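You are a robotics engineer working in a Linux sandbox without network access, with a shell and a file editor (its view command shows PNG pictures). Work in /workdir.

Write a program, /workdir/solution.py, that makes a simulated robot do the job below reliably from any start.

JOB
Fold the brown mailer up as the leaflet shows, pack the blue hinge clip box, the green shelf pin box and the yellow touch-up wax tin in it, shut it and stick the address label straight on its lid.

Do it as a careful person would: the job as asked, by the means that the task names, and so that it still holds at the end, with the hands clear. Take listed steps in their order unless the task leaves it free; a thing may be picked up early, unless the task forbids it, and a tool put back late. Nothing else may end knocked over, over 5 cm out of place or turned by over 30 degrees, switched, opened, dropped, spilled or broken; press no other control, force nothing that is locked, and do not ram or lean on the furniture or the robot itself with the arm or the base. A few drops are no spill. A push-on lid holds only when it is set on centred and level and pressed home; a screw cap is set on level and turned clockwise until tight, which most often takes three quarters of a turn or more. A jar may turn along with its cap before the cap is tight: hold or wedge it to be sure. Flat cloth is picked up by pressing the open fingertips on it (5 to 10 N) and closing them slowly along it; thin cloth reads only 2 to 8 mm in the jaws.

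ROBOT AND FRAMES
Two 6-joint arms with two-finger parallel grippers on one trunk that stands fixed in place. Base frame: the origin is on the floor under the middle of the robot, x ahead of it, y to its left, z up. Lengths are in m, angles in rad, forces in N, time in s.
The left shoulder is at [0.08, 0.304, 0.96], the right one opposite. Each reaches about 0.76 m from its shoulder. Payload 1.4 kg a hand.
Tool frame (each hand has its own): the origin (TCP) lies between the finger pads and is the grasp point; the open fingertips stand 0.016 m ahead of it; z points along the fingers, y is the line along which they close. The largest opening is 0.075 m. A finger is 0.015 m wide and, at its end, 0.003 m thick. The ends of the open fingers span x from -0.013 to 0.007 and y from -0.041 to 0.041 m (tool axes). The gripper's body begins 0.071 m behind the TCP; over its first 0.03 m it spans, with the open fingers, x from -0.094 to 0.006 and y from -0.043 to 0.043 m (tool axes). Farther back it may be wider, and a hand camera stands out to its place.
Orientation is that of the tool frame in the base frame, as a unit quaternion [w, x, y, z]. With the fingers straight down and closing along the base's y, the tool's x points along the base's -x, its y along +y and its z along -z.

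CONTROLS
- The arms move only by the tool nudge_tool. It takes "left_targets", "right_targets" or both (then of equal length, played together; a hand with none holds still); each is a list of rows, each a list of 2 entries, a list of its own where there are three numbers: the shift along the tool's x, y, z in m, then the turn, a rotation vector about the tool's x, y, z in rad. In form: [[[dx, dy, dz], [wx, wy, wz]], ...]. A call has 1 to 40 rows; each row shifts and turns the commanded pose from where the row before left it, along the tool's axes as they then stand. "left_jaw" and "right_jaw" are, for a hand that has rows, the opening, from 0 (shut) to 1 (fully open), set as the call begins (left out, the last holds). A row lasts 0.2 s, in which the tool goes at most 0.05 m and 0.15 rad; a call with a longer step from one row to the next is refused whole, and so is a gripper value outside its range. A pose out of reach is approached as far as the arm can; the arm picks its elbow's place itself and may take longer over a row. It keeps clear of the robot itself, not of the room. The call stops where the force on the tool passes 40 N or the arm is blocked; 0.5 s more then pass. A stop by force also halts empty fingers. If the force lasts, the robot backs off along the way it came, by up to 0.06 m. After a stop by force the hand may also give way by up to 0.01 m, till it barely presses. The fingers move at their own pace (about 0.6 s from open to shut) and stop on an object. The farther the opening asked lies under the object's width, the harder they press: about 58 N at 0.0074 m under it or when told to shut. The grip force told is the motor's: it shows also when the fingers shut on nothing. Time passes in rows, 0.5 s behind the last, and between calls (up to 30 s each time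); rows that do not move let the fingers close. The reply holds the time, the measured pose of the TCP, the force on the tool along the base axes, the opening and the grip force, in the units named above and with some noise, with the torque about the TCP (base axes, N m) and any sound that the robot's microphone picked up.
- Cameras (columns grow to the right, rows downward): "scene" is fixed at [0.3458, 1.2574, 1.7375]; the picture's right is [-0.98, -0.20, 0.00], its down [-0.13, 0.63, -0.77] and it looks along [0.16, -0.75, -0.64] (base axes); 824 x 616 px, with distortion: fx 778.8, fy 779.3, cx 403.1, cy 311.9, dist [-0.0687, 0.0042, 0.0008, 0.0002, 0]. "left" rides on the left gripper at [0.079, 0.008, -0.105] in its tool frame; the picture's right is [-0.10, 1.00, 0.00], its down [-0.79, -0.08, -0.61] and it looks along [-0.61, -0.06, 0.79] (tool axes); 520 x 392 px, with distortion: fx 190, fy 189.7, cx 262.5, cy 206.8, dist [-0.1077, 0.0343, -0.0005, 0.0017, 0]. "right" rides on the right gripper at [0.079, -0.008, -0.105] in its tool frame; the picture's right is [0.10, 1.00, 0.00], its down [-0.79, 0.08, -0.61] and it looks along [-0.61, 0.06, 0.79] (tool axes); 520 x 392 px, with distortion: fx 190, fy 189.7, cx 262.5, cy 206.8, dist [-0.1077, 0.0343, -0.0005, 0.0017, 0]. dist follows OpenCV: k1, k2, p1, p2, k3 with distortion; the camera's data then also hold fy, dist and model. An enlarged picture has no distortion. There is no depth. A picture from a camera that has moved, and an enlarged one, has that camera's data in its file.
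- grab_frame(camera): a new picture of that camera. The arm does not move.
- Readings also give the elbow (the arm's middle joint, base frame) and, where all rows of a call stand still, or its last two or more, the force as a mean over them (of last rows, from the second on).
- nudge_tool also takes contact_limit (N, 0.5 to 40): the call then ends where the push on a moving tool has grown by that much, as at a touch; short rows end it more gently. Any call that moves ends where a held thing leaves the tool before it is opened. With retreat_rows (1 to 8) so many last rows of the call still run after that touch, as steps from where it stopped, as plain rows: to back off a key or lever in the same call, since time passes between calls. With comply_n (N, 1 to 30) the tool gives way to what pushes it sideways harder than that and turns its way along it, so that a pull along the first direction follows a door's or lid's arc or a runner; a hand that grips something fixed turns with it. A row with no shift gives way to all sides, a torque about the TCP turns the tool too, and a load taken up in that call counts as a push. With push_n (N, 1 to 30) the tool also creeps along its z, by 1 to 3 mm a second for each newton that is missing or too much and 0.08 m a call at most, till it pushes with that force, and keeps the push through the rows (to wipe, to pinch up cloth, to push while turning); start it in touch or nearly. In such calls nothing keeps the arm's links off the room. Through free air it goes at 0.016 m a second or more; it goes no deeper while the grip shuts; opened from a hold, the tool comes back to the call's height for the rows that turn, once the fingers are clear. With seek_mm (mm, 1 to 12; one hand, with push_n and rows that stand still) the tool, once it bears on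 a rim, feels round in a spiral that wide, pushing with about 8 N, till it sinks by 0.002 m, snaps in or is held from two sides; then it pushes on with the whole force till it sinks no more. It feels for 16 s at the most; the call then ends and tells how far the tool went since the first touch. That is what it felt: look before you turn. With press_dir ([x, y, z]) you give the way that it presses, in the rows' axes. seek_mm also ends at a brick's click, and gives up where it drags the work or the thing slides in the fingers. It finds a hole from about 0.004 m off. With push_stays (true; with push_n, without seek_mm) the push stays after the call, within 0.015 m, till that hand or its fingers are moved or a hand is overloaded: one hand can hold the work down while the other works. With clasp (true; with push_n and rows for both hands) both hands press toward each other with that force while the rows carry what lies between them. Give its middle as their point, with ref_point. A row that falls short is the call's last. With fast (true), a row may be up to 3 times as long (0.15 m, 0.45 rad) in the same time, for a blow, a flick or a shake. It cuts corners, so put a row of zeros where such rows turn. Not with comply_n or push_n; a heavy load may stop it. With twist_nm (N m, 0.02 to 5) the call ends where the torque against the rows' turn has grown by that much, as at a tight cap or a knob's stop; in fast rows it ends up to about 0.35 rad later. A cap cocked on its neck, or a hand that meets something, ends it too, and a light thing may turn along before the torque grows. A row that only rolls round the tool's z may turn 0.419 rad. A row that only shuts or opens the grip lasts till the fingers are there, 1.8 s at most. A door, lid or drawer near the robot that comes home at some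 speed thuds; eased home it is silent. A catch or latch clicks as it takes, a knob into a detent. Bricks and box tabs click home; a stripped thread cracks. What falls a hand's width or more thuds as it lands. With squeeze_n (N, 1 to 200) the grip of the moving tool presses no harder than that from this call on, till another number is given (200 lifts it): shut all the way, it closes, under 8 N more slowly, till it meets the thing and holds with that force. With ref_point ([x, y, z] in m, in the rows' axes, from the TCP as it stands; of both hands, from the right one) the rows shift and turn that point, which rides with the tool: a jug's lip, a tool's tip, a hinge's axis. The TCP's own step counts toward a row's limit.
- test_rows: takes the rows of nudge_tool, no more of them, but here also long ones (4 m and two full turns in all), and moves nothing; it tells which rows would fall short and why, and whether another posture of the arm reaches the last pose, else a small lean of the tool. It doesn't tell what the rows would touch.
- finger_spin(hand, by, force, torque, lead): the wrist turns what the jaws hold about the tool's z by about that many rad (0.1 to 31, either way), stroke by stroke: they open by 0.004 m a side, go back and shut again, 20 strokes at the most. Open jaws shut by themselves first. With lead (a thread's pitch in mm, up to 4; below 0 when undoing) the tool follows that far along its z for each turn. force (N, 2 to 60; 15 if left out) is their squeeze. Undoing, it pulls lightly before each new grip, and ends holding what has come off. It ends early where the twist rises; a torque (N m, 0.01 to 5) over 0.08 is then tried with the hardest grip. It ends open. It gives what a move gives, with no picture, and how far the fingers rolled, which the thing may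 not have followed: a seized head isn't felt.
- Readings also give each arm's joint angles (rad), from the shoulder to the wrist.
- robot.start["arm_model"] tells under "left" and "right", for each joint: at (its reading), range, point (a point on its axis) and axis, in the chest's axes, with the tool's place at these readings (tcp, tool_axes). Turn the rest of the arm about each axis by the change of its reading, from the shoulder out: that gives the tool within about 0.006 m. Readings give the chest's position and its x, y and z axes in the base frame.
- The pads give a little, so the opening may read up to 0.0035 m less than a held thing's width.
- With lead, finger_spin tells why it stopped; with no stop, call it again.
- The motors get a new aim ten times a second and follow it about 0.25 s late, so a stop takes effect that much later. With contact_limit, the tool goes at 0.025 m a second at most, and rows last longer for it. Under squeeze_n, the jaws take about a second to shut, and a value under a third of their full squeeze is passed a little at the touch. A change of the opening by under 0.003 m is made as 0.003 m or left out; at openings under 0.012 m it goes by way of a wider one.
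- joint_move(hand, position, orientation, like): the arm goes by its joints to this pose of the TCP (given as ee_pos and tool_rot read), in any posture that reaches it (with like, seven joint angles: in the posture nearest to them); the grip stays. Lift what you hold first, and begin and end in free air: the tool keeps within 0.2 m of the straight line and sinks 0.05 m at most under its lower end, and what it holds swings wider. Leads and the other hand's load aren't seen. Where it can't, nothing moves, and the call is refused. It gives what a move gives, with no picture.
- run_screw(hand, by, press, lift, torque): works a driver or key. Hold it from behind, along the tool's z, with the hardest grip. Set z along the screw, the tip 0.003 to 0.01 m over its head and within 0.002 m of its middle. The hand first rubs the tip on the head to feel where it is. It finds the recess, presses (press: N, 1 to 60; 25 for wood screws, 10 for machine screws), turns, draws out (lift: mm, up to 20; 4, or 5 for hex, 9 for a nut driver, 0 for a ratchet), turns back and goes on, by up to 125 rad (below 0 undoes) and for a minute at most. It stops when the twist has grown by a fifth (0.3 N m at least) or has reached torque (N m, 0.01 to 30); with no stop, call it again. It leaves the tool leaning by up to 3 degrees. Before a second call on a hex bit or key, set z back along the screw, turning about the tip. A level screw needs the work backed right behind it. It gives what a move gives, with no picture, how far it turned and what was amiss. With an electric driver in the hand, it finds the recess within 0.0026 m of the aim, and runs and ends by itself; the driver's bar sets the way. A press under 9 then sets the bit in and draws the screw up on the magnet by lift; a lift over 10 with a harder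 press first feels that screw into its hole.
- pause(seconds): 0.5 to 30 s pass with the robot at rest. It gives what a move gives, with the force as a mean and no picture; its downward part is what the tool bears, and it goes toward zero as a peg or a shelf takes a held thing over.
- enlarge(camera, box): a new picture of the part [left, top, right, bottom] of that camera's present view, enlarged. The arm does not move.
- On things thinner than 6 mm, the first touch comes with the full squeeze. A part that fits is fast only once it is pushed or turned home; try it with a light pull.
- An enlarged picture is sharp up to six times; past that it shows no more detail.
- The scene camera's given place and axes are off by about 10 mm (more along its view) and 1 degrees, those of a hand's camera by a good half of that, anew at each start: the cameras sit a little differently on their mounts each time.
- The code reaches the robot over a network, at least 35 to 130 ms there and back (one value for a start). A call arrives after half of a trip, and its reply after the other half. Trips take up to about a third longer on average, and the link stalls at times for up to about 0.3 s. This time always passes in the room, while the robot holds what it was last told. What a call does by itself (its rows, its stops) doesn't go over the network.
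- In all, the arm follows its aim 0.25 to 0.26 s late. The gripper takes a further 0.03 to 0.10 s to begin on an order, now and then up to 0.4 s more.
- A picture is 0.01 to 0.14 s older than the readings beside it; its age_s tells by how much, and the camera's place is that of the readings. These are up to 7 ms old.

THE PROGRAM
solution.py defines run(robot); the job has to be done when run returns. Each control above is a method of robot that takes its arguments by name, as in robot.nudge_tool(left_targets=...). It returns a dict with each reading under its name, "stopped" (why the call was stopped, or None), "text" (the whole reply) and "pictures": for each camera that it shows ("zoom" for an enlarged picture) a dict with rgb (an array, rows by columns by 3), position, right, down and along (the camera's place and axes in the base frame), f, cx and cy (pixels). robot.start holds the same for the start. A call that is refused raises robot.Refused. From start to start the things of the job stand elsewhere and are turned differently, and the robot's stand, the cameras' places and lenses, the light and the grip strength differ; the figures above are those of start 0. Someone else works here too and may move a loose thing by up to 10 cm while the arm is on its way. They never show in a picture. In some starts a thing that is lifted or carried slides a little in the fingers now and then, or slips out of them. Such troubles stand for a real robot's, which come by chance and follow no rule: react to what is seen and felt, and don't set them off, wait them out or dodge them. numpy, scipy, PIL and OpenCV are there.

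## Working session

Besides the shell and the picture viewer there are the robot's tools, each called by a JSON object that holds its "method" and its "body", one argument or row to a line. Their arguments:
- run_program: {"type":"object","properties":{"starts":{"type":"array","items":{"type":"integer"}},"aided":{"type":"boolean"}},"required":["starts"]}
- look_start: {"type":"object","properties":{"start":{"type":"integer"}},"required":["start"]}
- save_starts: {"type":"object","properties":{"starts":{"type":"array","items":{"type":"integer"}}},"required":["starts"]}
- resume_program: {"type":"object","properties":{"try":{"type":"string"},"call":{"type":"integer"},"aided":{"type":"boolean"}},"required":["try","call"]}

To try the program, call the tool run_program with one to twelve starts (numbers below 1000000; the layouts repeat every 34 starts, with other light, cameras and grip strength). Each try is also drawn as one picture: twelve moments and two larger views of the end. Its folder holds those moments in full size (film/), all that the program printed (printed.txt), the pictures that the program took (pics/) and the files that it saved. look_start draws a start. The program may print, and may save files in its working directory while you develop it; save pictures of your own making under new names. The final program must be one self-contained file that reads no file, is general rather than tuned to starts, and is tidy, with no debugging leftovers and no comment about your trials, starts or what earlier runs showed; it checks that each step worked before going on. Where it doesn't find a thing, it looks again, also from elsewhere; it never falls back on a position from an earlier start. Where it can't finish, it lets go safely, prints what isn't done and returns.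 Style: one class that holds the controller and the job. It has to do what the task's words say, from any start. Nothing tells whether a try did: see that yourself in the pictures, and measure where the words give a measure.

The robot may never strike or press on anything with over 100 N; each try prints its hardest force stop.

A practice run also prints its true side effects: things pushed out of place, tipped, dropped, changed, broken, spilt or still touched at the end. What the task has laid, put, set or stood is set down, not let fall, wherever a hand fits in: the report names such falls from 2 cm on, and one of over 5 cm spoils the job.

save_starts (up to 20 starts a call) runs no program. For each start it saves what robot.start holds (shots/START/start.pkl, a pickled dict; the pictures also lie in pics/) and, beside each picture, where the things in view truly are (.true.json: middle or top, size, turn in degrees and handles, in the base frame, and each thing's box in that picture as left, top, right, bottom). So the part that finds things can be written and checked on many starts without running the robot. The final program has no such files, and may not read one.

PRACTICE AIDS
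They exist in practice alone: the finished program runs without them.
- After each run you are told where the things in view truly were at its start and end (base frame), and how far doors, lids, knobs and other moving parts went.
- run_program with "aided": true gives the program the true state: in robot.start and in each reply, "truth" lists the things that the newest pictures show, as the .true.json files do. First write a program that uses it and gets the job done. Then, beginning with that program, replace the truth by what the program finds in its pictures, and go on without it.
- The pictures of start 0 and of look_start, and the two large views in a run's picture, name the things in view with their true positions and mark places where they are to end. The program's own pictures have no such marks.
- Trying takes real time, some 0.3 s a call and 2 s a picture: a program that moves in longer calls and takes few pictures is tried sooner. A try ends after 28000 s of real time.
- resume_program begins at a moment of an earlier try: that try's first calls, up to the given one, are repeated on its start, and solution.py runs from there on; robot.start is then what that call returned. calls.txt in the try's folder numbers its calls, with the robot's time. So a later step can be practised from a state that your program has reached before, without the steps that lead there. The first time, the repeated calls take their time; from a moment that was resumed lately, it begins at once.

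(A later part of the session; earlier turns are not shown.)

```bash
cd /workdir && cat src/g_pack.py src/z_dev.py; cat dry2.py; cat ed.py; cat mk
```

```text
    # ------------------------------------------------------------ handling the items

    def leeway(self, hand, M):
        """How far the joints stay off their limits at this pose, and the arm off the robot's body, in rad or dm."""
        model = self.arms[hand].model
        q, error = solve_joints(model, M, model.at)
        places = forward(model, q)[2]
        balls = ((places[3], 0.108), (places[4], 0.114), (apply(M, [0.087, 0, -0.118]), 0.07), (apply(M, [-0.09, 0, -0.08]), 0.11))
        return -1 if error > 0.001 else min(
            *(q - model.limits[:, 0] - 0.08), *(model.limits[:, 1] - 0.08 - q), q[2] - STRAIGHTEST,
            *(10 * (np.linalg.norm(np.maximum(p[::2] - BODY_CORNER, 0)) - radius) for p, radius in balls))

    def reachable(self, hand, M):
        return self.leeway(hand, M) > 0

    def bearing(self, hand, M):
        x, y, _ = M[:3, 3] - self.arms[hand].model.points[0]
        return np.degrees(np.arctan2(y, x))

    def overlook(self, hand, x, y, height=0.24):
        """Takes a picture of the bench round this place from well above it."""
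        heading = self.bearing(hand, pose(p=[x, y, 0]))
        self.go({hand: [self.within_reach(hand, tip_at([x, y, BENCH + height], axes(-UP, turn_z(heading) @ [-1, 0, 0])))]},
                jaws={hand: 1}, still=2)
        return self.look(hand)

    def sight_item(self, item, views, near=None):
        """Takes up the item's place from the view that shows it best. Tells whether one does."""
        best = max((locate_item(view, item, near) for view in views), key=lambda f: (f.score - 0.4) * min(f.pixels, 50))
        if best.score > 0.42:
            self.places[item.name] = best.pose
        return best.score > 0.42

    def search_item(self, item):
        for x, y in ITEM_LOOKOUTS:
            if self.sight_item(item, [self.overlook('left', x, y)]):
                return
        raise Unfinished(f'the {item.name} is not to be seen')

    def item_grip(self, place, tilt, up=0.0):
        """The hand's pose to hold an item that lies at this place, with the fingers leant along its length."""
        return place @ tip_at([0.007 * cos_sin(tilt)[1], 0, 0.0065 + up], axes(lean(0, tilt), [-1, 0, 0]))

    def can_grip(self, item, place, tilt):
        """Whether the left hand gets to the item at this place without meeting the others or the standing box."""
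        blocks = [(self.places[other.name], np.array(other.size) * [0.5, 0.5, 1])
                  for other in ITEMS if other is not item and other.name in self.places]
        if self.angles['back wall'] > 45:
            blocks += [(self.box, (0.1, 0.06, 0.062)), (self.box @ pose(p=[0, 0.06, 0]), (0.14, 0.012, 0.225))]
        M = self.item_grip(place, tilt)
        return all(np.linalg.norm(np.maximum(np.abs(apply(inverse(frame) @ M, middle)) - half, 0)) > radius
                   for frame, half in blocks for *middle, radius in HAND_BALLS) and all(
            self.reachable('left', self.item_grip(place, tilt, up)) for up in (0, 0.05))

    def grip_choices(self, item, tilts, place=None):
        """The item's place, turned the way that the fingers are to lean, and their tilt, for each grip in reach."""
        place = self.places[item.name] if place is None else place
        bearing = self.bearing('left', place)
        turn = wrap(heading_of(place) - bearing, 180)
        turns = (0, 30, -30, 70, -70) if item.round else (turn, wrap(turn + 180))
        choices = [(on_bench(*place[:2, 3], bearing + turn), tilt) for tilt in tilts for turn in turns]
        return [choice for choice in choices if self.can_grip(item, *choice)]

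    def pick_up(self, item, tilts):
        """Comes down on the item, looking again on the way, and lifts it. Tells the tilt, or None if it is not held."""
        hand, heights = 'left', [0.09, 0.035]
        for _ in range(6):
            choices = self.grip_choices(item, tilts)
            if not choices:
                return None
            place, tilt = choices[0]
            if not heights:
                break
            if gap(self.arms[hand].aim, self.item_grip(place, tilt, 0.09))[0] > 0.07:
                self.rise(hand, 0.11)
            self.go({hand: [self.within_reach(hand, self.item_grip(place, tilt, heights.pop(0)))]}, jaws={hand: 1}, still=2)
            self.refind(item)
            if np.linalg.norm(self.places[item.name][:3, 3] - place[:3, 3]) > 0.025:
                heights = [0.09, 0.035]
        if self.descend(hand, [self.item_grip(place, tilt, up) for up in (0.022, 0.001)]) is None:
            return None
        self.log('around', hand)
        self.go({}, jaws={hand: 0}, still=7, squeeze_n=12)
        self.carrying = self.holds(item)
        self.log(f'width {self.reading["left_gripper_width"]}', hand)
        if not self.carrying:
            self.go({}, jaws={hand: 1}, still=3, squeeze_n=200)
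        self.go({hand: [self.item_grip(place, tilt, 0.03)]}, speed=0.08)
        return tilt if self.holds(item) else None

    def holds(self, item):
        return -0.006 < self.reading['left_gripper_width'] - item.size[1] < 0.003

    def height(self, hand):
        return apply(self.arms[hand].aim, TIP)[2] - BENCH

    def rise(self, hand, height):
        """Takes the fingertips straight up to this height, if they are lower."""
        lack = height - self.height(hand)
        if lack > 0.005:
            self.go({hand: [self.shifted(hand, self.arms[hand].aim, z=lack)]})

    def release(self, item, room):
        self.carrying = False
        self.go({}, jaws={'left': (item.size[1] + room) / OPENING}, still=3, squeeze_n=200)

    def free_spots(self, item, tilt):
        """The places on the bench that fingers at this tilt reach, the nearest ones that are in nobody's way first."""
        spots = PLAN[cv2.erode(np.uint8(self.wood), cv2.getStructuringElement(cv2.MORPH_ELLIPSE, (11, 11))) > 0]
        far = np.linalg.norm((spots - self.arms['left'].model.points[0])[:, :2], axis=1)
        spots = spots[(spots[:, 0] > self.plan.route[0][0, 3] - 0.06) & (spots[:, 0] < 0.62) & (spots[:, 1] > 0.15)
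                      & (far < 0.53 + 0.25 * cos_sin(tilt)[1])]
        room = np.minimum(room_left(spots, self.plan) - item.radius, self.apart(item, spots))
        way = np.linalg.norm(spots - self.places[item.name][:3, 3], axis=1)
        return spots[np.argsort(way + 20 * np.maximum(0.018 - room, 0))][:300]

    def apart(self, item, spots):
        """How much room the item would leave to the other ones at each of these spots."""
        return np.min([np.linalg.norm(spots - self.places[other.name][:3, 3], axis=1) - item.radius - other.radius
                       for other in ITEMS if other is not item], 0)

    def free_place(self, item, tilt):
        """Where to put the item that is held at this tilt, so that it can be gripped for packing."""
        for spot in self.free_spots(item, min(tilt, item.tilts[0])):
            for turn in (0, 25, -25):
                place = on_bench(*spot[:2], self.bearing('left', pose(p=spot)) + turn)
                if self.can_grip(item, place, tilt) and self.can_grip(item, place, item.tilts[0]):
                    return place
        return self.places[item.name]

    def draw(self, item, press=6):
        """Presses the fingertips on an item that can't be gripped where it lies, and drags it to where it can."""
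        hand, start = 'left', self.places[item.name]
        bearing, near = self.bearing(hand, start), min(self.apart(item, start[None, :3, 3])[0], 0) - 0.001
        goals = (spot for spot in self.free_spots(item, -10) if self.grip_choices(item, ASIDE_TILTS, pose(start[:3, :3], spot))
                 and self.apart(item, np.linspace(start[:3, 3], spot, 12)).min() > near)
        for goal in goals:
            for tilt, roll in ((20, 0), (35, 0), (0, 75), (0, -75)):
                R = axes(lean(bearing, tilt), turn_z(bearing + roll) @ [-1, 0, 0])
                first, last = (tip_at(p + UP * item.size[2], R) for p in (start[:3, 3], goal))
                if self.reachable(hand, first) and self.reachable(hand, last):
                    force = press * (0.4 * unit(goal - start[:3, 3] + 1e-6) - UP)
                    self.rise(hand, 0.11)
                    self.go({hand: [self.shifted(hand, first, z=z) for z in (0.08, 0.015)]}, jaws={hand: 0})
                    self.go({hand: [first, (first, -press * UP), (first, force), (last, force), last]}, speed=0.06, still=1)
                    self.places[item.name] = pose(start[:3, :3], goal)
                    return
        raise Unfinished(f'the {item.name} is out of reach')

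    def set_aside(self, item):
        """One try to move the item to a free place."""
        if not self.grip_choices(item, ASIDE_TILTS):
            self.draw(item)
        elif (tilt := self.pick_up(item, ASIDE_TILTS)) is not None:
            self.put_down(item, self.free_place(item, tilt), tilt)
        self.rise('left', 0.09)
        self.refind(item)

    def put_down(self, item, place, tilt):
        self.go({'left': [self.item_grip(place, tilt, max(0.03, self.height('left') - 0.007))]}, speed=0.15)
        if self.holds(item):
            self.go({'left': [(self.item_grip(place, tilt), -2 * UP)]}, speed=0.06, still=1)
            self.places[item.name] = place
        self.release(item, OPENING)

    def refind(self, item):
        if not self.sight_item(item, [self.look('left')], self.places[item.name][:3, 3]):
            self.search_item(item)
        self.ilog(item)

    def look_in(self):
        hand = 'left'
        self.go({hand: [self.spot(hand, -0.015, -0.03, 0.15, 0, 0, 88)]}, jaws={hand: 0}, still=2)
        return self.look(hand)

    def descend(self, hand, aims):
        """Goes from aim to aim, making up at each for what the soft joints leave. None if something is in the way."""
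        trim = np.zeros(3)
        for aim in aims:
            for _ in range(3):
                moved = self.go({hand: [pose(p=trim) @ aim]}, speed=0.06, still=1)
                off = apply(aim, TIP) - apply(self.true_pose(hand), TIP)
                print('     off', fm(self.box[:3,:3].T@off*1e3), 'trim', fm(self.box[:3,:3].T@trim*1e3))
                if not moved or off[2] < -0.007 or off[2] + trim[2] < -0.009:
                    return None
                if np.linalg.norm(off) < 0.002:
                    break
                trim = np.clip(trim + 0.7 * off, -0.012, 0.012)
        return trim

    def put_in(self, item, tilt):
        """Lowers the item that is held into the first of its berths that is free, and lets go."""
        def at(x, y, z):
            return self.item_grip(self.box @ pose(turn_z(90), [x, y, CARD]), tilt, z)
        hand, (x, y, *_) = 'left', item.berths[0]
        if not self.go({hand: [at(-0.23, -0.025, 0.035), at(-0.19, -0.025, 0.085)]}, speed=0.15, still=1):
            return
        self.watch()
        self.go({hand: [at(x, y - 0.02, 0.085), at(x, y - 0.004, 0.074)]}, speed=0.12, still=1)
        self.track(cameras=[hand])
        for x, y, floor, *end in item.berths:
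            if not self.holds(item):
                return
            trim = self.descend(hand, [at(x, y, z) for z in (0.068, 0.048, 0.027) if z > floor + 0.02]
                                + [at(x, y, floor + 0.005)])
            self.log('down', hand)
            if trim is not None:
                break
            self.rise(hand, 0.08)
        else:
            return self.rise(hand, 0.1)
        path = [at(*end, floor)]
        self.go({hand: [pose(p=trim) @ M for M in (at(*end, floor + 0.004), path[0])]}, speed=0.03, still=2)
        self.log('set', hand)
        self.release(item, 0.005)
        if item.shove:
            finger = TIP + [0, item.size[1] / 2 + 0.0025, 0]
            rolled = tip_at(apply(path[0], finger), rexp(self.box[:3, 1] * -0.3) @ path[0][:3, :3], finger)
            path += [self.shifted(hand, rolled, 0, 0, 0.002), self.shifted(hand, rolled, -item.shove - 0.0025, 0, 0.002),
                     self.shifted(hand, rolled, 0.005 - item.shove, 0, 0.004)]
        path += [self.shifted(hand, path[-1], 0, -0.004, 0.03), self.shifted(hand, path[-1], 0, -0.012, 0.085)]
        self.go({hand: [pose(p=trim) @ M for M in path[1:]]}, speed=0.05)

import pickle,base64,zlib,time
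np.set_printoptions(precision=4,suppress=True,linewidth=200)
def fm(v,n=0): return '['+' '.join(f'{x:.{n}f}' for x in v)+']'
SHORT=lambda k:''.join(w[0] for w in k.split()) if ' ' in k else k
REC=[]
class Dev(MailerJob):
    def __init__(s,robot,ck=None):
        s.n=0; s.truth={}; s.warned=None; s.clicks=0; s.carrying=False; s.trouble=None; s.places={}
        if ck is None: super().__init__(robot)
        else:
            s.__dict__.update(pickle.loads(zlib.decompress(base64.b64decode(ck)))); s.robot=robot; s.angles={**dict.fromkeys(NAMES[1:],0.0),**s.angles}
            for a in s.arms.values(): a.force=np.pad(a.force,(0,6-len(a.force)))
        s.take(robot.start)
    def take(s,r):
        for t in r.get('truth',[]): s.truth[t['name'].replace('brown mailer ','').replace('lid wing','wing')]=dict(t,n=s.n)
    def call(s,control,**a):
        try: r=super().call(control,**a)
        except s.robot.Refused as e:
            print('   REFUSED',s.n,control,str(e)[:200]); raise
        s.n+=1; s.take(r)
        REC.append(dict(n=s.n,control=control,**{h:dict(q=s.read_joints(h),qd=s.arms[h].q-s.arms[h].offset,lag=s.arms[h].lag.copy(),sent=s.arms[h].sent,F=s.arms[h].force,read=s.read_pose(h),f=s.reading[h+'_force']) for h in HANDS}))
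        if control in('nudge_tool','joint_move','pause'):
            ex=[l for l in r['text'].split('\n') if l and not l.startswith(('t:','left_','right_','stops so far','chest','left joints','right joints'))]
            if ex: print('   !!',s.n,' | '.join(ex)[:260])
        for c,p in (r.get('pictures') or {}).items():
            cam=a.get('camera',c); cv2.imwrite(f'p{s.n:03d}_{cam}.png',p['rgb'][:,:,::-1])
            v=s.view_of(cam,p)
            pickle.dump(dict({k:x for k,x in p.items() if k!='rgb'},cam=cam,prior=v.prior,q=getattr(v,'q',None),truth=s.truth,n=s.n,box=s.box,angles=s.angles),open(f'p{s.n:03d}_{cam}.pkl','wb'))
        return r
    def command_for(s,hand,aim,force):
        M=super().command_for(hand,aim,force); arm=s.arms[hand]; e=gap(forward(arm.model,arm.q)[0],aim)
        if (e[0]>0.002 or e[1]>0.02) and s.warned!=(s.n,hand): s.warned=(s.n,hand); print('   IK',s.n+1,hand,fm(e,3),fm(arm.q,2))
        return M
    def measure(s,views,box,spans,guesses):
        ok=super().measure(views,box,spans,guesses); f=s.fit; g=list(guesses[0])
        print(f"{s.n:3d} {'recog' if g else 'track'} {f.score:.2f} n{f.count:.0f}",' '.join(f'{SHORT(n)}:{f.angles.get(n,0):.0f}' for n in dict.fromkeys([*(spans or {}),*g])),'|',s.state()); return ok
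    def shot(s,*a): pass
    def peek(s,h='left'): s.look(h); s.log('peek')
    def checkpoint(s,name):
        d={k:v for k,v in s.__dict__.items() if k not in('robot','survey','sightings','views','fit')}; d['survey']=[]; d['sightings']=[]
        d['reading']={k:v for k,v in s.reading.items() if k not in('pictures','truth')}
        pickle.dump(d,open(f'ck_{name}.pkl','wb')); print(f'== {name} call {s.n} t={s.reading["t"]:.0f}')
    def tbox(s):
        m=s.truth['brown mailer']; return on_bench(*m['centre'][:2],m['yaw'])
    def now(s,n): return s.truth[n]['now']
    def changed(s,k,v):
        if abs(v-s.__dict__.setdefault('shown',{}).get(k,0))<1.5: return False
        s.shown[k]=v; return True
    def state(s):
        if 'brown mailer' not in s.truth: return ''
        m=s.truth['brown mailer']; D=inverse(s.box)@s.tbox()
        return ' '.join(f"{SHORT(k)}={t['now']:.0f}" for k,t in sorted(s.truth.items()) if 'now' in t and s.changed(k,t['now']))+f" dbox{fm([*D[:2,3]*1e3,heading_of(D)])}"+(f" tilt{m['tilt']}" if m['tilt'] else '')
    def log(s,tag,h=None):
        o=''
        if h:
            arm=s.arms[h]; M=s.true_pose(h); tip=apply(inverse(s.box)@M,TIP); c=apply(inverse(s.box)@arm.aim,TIP)
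            F=s.felt(h)
            o=f"{h[0]} tip{fm(tip*1e3)} err{fm((tip-c)*1e3)} F{fm(s.box[:3,:3].T@F)} f{max(np.linalg.norm(s.reading[x+'_force']) for x in HANDS):.0f}"
        print(f"{s.n:3d} {tag} {o}",s.state())
    def shot0(s,p=(0,0,0.04),half=0.16):
        c=s.scene_pic; d=apply(s.box,p)-c['position']; z=d@c['along']; u=c['cx']+c['f']*(d@c['right'])/z; v=c['cy']+c['f']*(d@c['down'])/z; k=half*c['f']/z
        u=np.clip(u,k*1.33,823-k*1.33); v=np.clip(v,k,615-k)
        return s.call('enlarge',camera='scene',box=[int(b) for b in (u-k*1.33,v-k,u+k*1.33,v+k)])
import builtins,traceback
LOG=open('log.txt','w')
def print(*a,**k): builtins.print(*a,**k,file=LOG); LOG.flush()
def attempt(d,f):
    try: f()
    except Exception as e:
        print(traceback.format_exc()); builtins.print('FAIL',d.n,repr(e)[:200])
    else: builtins.print('ok',d.n)
def make(robot):
    d=Dev(robot,CK)
    if CK is None: d.scene_pic={k:v for k,v in robot.start['pictures']['scene'].items() if k!='rgb'}
    return d
def lab(d,tag):
    t=d.truth['address label']; B=inverse(d.tbox()); print(d.n,tag,'label',fm(apply(B,t['centre'])*1e3),f"yaw{wrap(t['yaw']-d.truth['brown mailer']['yaw']):.0f} tilt{t['tilt']}",fm((np.array(t['foot_top_z'])-BENCH)*1e3),*[h[0]+fm(apply(B@d.true_pose(h),TIP)*1e3) for h in HANDS],d.state())
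Dev.lab=lab

def ilog(d,item):
    t=d.truth.get(item.name); P=d.places.get(item.name)
    if t is None or P is None: return
    print(d.n,item.colour,'true',fm(np.array(t['centre'])*1e3),f"{t['yaw']:.0f} tilt{t.get('tilt',0)} err",fm((P[:2,3]-t['centre'][:2])*1e3),f"{wrap(heading_of(P)-t['yaw'],180):.0f}",'inbox',fm(apply(inverse(d.tbox()),t['centre'])*1e3),f"{wrap(t['yaw']-heading_of(d.tbox()),180):.0f}",'' if t['n']==d.n else 'OLD')
Dev.ilog=ilog

def lab2(d):
    t=d.truth['address label']; print(d.n,'label err',fm(apply(inverse(d.label),t['centre'])*1e3),f"{wrap(t['yaw']-heading_of(d.label)):.0f}")
Dev.lab2=lab2
exec(open('/workdir/dry.py').read())
import inspect,json
def forearm(m,q):
    F,J,P=forward(m,q); ax=J[3:,2]; d=P[3]-P[2]; L=np.linalg.norm(d); u=rexp(ax*np.arctan2(0.06,0.245))@(d/L); n=np.cross(u,ax)
    a=P[3]-0.245*u; o=[]
    for s in np.arange(-0.02,0.23,0.008):
        for t in np.linspace(-0.026,0.026,6):
            for e in (-0.026,0.026): o+=[a+s*u+t*n+e*ax,a+s*u+e*n+t*ax]
    return np.array(o)
def body(m,q,jaw):
    M=forward(m,q)[0]; c=cloud(M,jaw); o={'fin':np.vstack([c[k] for k in('tipP','tipM','finP','finM')])[::3]}
    o.update({k:c[k][::2] for k in('palm','motor','cam')}); o['wri']=wrist(m,q); o['fore']=forearm(m,q); return o
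VERBOSE=False; LEAF=[None]; SHADOW=[]
def leaf_dist(L,P):
    p=apply(inverse(L),P); d=np.c_[np.abs(p[:,0])-0.21,(0.51*p[:,2]-p[:,1]-0.0965)*0.891,p[:,2]-0.265]
    return np.where((d<0).all(1),d.max(1),np.linalg.norm(np.maximum(d,0),axis=1)).min()
class Whole(Dry):
    panels=True
    def __init__(s,*a,**k):
        s.W={}; s.feeder=None; s.leaf=LEAF[0]; super().__init__(*a,**k)
    def watch(s,*a,**k): pass
    def lab(s,*a): pass
    lab2=ilog=lab
    def pinches(s,h): return s.arms[h].jaw==0 and s.arms[h].force[2]>-15
    def holds(s,i): return True
    def descend(s,h,aims): s.go({h:aims}); return np.zeros(3)
    def send(s,commands,jaws,options):
        s.n+=1; st=[f for f in inspect.stack(0) if f.function not in('send','go','follow')]; tag=st[0].function+(f'<{st[1].function}' if st[0].function in('pinch','let_go','leave','park','unpress','hold_down','overbend','descend') else '')
        if VERBOSE: tag+=f':{st[0].lineno}'
        for h in jaws: s.arms[h].jaw=jaws[h]
        for h,c in commands[-1].items(): s.arms[h].sent=c
        n=max(len(r) for r in s.rec.values())
        def note(k,v,thr):
            if v<thr: s.W.setdefault(tag,{}); s.W[tag][k]=min(s.W[tag].get(k,9),v)
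        for i in sorted({*range(0,n,2),n-1}):
            T,C={},{}
            for h in HANDS:
                a=s.arms[h]; m=a.model; aim,F,q,Mc=s.rec[h][i] if s.rec[h] else (a.aim,a.force,a.q,a.sent); qc=solve_joints(m,Mc,q)[0]
                T[h],C[h]=body(m,q,a.jaw),body(m,qc,a.jaw)
                if not s.rec[h]: continue
                e=gap(forward(m,q)[0],aim); note(f'{h[0]}IK',-max(e[0],e[1]*0.1),-0.002)
                mg=np.minimum(qc-m.limits[:,0],m.limits[:,1]-qc); note(f'{h[0]}lim{mg.argmin()}',mg.min()*0.057,0.002)
                Wc=forward(m,qc)[2]
                for k,p,r in(('w3',Wc[3],0.098),('w4',Wc[4],0.104),('cam',apply(Mc,[0.087,0,-0.118]),0.06),('palm',apply(Mc,[-0.09,0,-0.08]),0.1)):
                    note(f'{h[0]}BODY{k}',np.hypot(max(p[0]-0.12,0),max(p[2]-0.836,0))-r,0.008)
                fr=panel_frames(s.angles)
                for k,P in T[h].items():
                    if k!='fin': note(f'{h[0]}{k}-bench',P[:,2].min()-BENCH,0.01)
                    SHADOW.append((tag,h,k,P[::5]))
                    if s.leaf is not None: note(f'{h[0]}{k}-leaf',leaf_dist(s.leaf,P),0.02)
                    if s.feeder is not None:
                        note(f'{h[0]}{k}-feeder',np.linalg.norm(np.maximum(np.abs(apply(inverse(s.feeder),P))-np.array(FEEDER)*[.5,.5,1],0),axis=1).min(),0.008)
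                    if s.panels and k!='fin' and P[:,2].min()<BENCH+0.25:
                        B=apply(inverse(s.box),P)
                        for nme,hull in zip(NAMES,HULLS):
                            if abs(fr[nme][2,2])<0.9999 or fr[nme][2,3]>0.002: note(f'{h[0]}{k}-{SH(nme)}',panel_dist(B,fr[nme],hull),0.004)
            for S,lab,thr in((T,'',0.025),(C,'cmd:',0.018)):
                trees={k:cKDTree(P) for k,P in S['left'].items()}
                for k,t in trees.items():
                    for k2,P in S['right'].items(): note(f'{lab}L{k}/R{k2}',t.query(P,distance_upper_bound=0.03)[0].min(),thr)
        s.rec={h:[] for h in HANDS}; return True
    def report(s,head=''):
        for tag,w in s.W.items(): print(f'  {head} {tag}:',' '.join(f'{k}={v*1e3:.0f}' for k,v in w.items()))
        s.W={}
    def home(s):
        for h in HANDS: s.put(h,s.lookout(h),0.5)
UPW={'back wall':88,'front wall':88}
EARS={**UPW,**{f'{h} {e} ear':88 for h in HANDS for e in('front','back')}}
def side(h): return {f'{h} outer wall':90,f'{h} wall top':88,f'{h} inner wall':92}
SIDES={**EARS,**side('left'),**side('right')}
FLAPS={**SIDES,'left wing':90,'right wing':90,'tuck flap':60}
SHUT={**FLAPS,'lid':91,'tuck flap':90}
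def op(name,x,y,h,grip=(1,0,50)):
    D=Whole(x,y,h,dict(back={},front={'back wall':85},lears=UPW,rears=UPW,rside=EARS,lside={**EARS,**side('right')},pack=SIDES,wings=SIDES,tuck={**SIDES,'left wing':90,'right wing':90},lid=FLAPS,label=SHUT)[name]); D.home()
    if name in('back','front'):
        w=name+' wall'; e=f'left {name} ear'; D.lift_ear(w); D.park('left'); D.hold_down('right',*WALL_HOLDS[w]); D.raise_wall(w,e); D.park('left'); D.angles[e]=8; D.raise_wall(w,e); D.park('left')
        (D.push_back_wall if name=='back' else D.push_front_wall)(); D.park(*HANDS)
    if name in('lears','rears'):
        a='left' if name[0]=='l' else 'right'
        for end in('back','front'): D.hold_down(OTHER[a],0.045,0,(10,23,88)); D.squeeze_ear(a,end,6); D.park(a)
        D.park(*HANDS)
    if name in('lside','rside'):
        a='left' if name[0]=='l' else 'right'; D.hold_down(OTHER[a],0.015,-0.01,(60,29,0)); D.lift_side(a); D.raise_side(a,0.7); D.park(a); D.roll_side(a); D.angles.update(side(a)); D.park(a); D.park(*HANDS); D.seat_tabs(a); D.park(a)
    if name=='pack':
        for it in ITEMS:
            D.put('left',D.item_grip(on_bench(0.45,0.42,10),it.tilts[0],0.03),it.size[1]/OPENING); D.put_in(it,it.tilts[0]); D.look_in(); D.rise('left',0.14); D.overlook('left',0.45,0.42)
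    if name=='wings':
        for a in HANDS: D.park(*HANDS); D.hold_side(OTHER[a]); D.fold_wing(a,5); D.park(a)
        D.park(*HANDS)
    if name=='tuck':
        D.hold_side('left'); D.go({'right':[D.spot('right',0.1,-0.03,0.24,45,35,50)]}); D.fold_tuck('right'); D.park('right'); D.park(*HANDS)
    if name=='lid':
        D.go({'left':[D.spot('left',0.25,-0.01,0.16,20,22,30)],'right':[D.spot('right',0.1,-0.03,0.24,45,35,50)]}); D.panels=False; D.close_lid('right'); D.angles=SHUT; D.park(*HANDS)
    if name=='label':
        D.put('right',pose(turn_z(0),[0.42,-0.27,0.925])@tip_at([0,0,0],turn_z(-90-(50 if grip[0]<0 else 0))@label_attitude(*grip)),0); D.lay_label(grip); D.rub_label(); D.park(*HANDS)
    return D
if __name__=='__main__' and len(__import__('sys').argv)>1:
    import sys
    for spec in sys.argv[1:]:
        n,x,y,h,*g=spec.split(','); print(spec); op(n,float(x),float(y),float(h),*([tuple(map(int,g))] if g else [])).report()
def sub(f,*pairs):
    f='/workdir/src/'+f+'.py'; s=open(f).read()
    for a,b in zip(pairs[::2],pairs[1::2]):
        assert s.count(a)>=1,(f,a[:60]); s=s.replace(a,b)
    open(f,'w').write(s)
def cut(f,a,b,new):
    f='/workdir/src/'+f+'.py'; s=open(f).read(); i=s.index(a); j=s.index(b,i) if b else len(s); open(f,'w').write(s[:i]+new+s[j:])
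#!/usr/bin/env python3
# ./mk exp.py [RUN_START CHECKPOINT]   e.g. 78_3 shut
import sys,glob,pickle,base64,zlib,py_compile
src=''.join(open(f).read() for f in sorted(glob.glob('/workdir/src/[a-x]_*.py')))+open('/workdir/src/z_dev.py').read()
ck=None
if len(sys.argv)>2:
    r,_,s=sys.argv[2].partition('_')
    d=glob.glob(f'/workdir/runs/{int(r):03d}_'+(f'start{s}' if s else '*'))[0]; f=glob.glob(f'{d}/**/ck_{sys.argv[3]}.pkl',recursive=True)[0]; b=open(f,'rb').read()
    ck=base64.b64encode(zlib.compress(b)).decode(); print('resume',d.split('/')[-1],'call',pickle.loads(b)['n'])
open('/workdir/solution.py','w').write(src+f'CK={ck!r}\n'+open(sys.argv[1]).read()); py_compile.compile('/workdir/solution.py',doraise=True)
```

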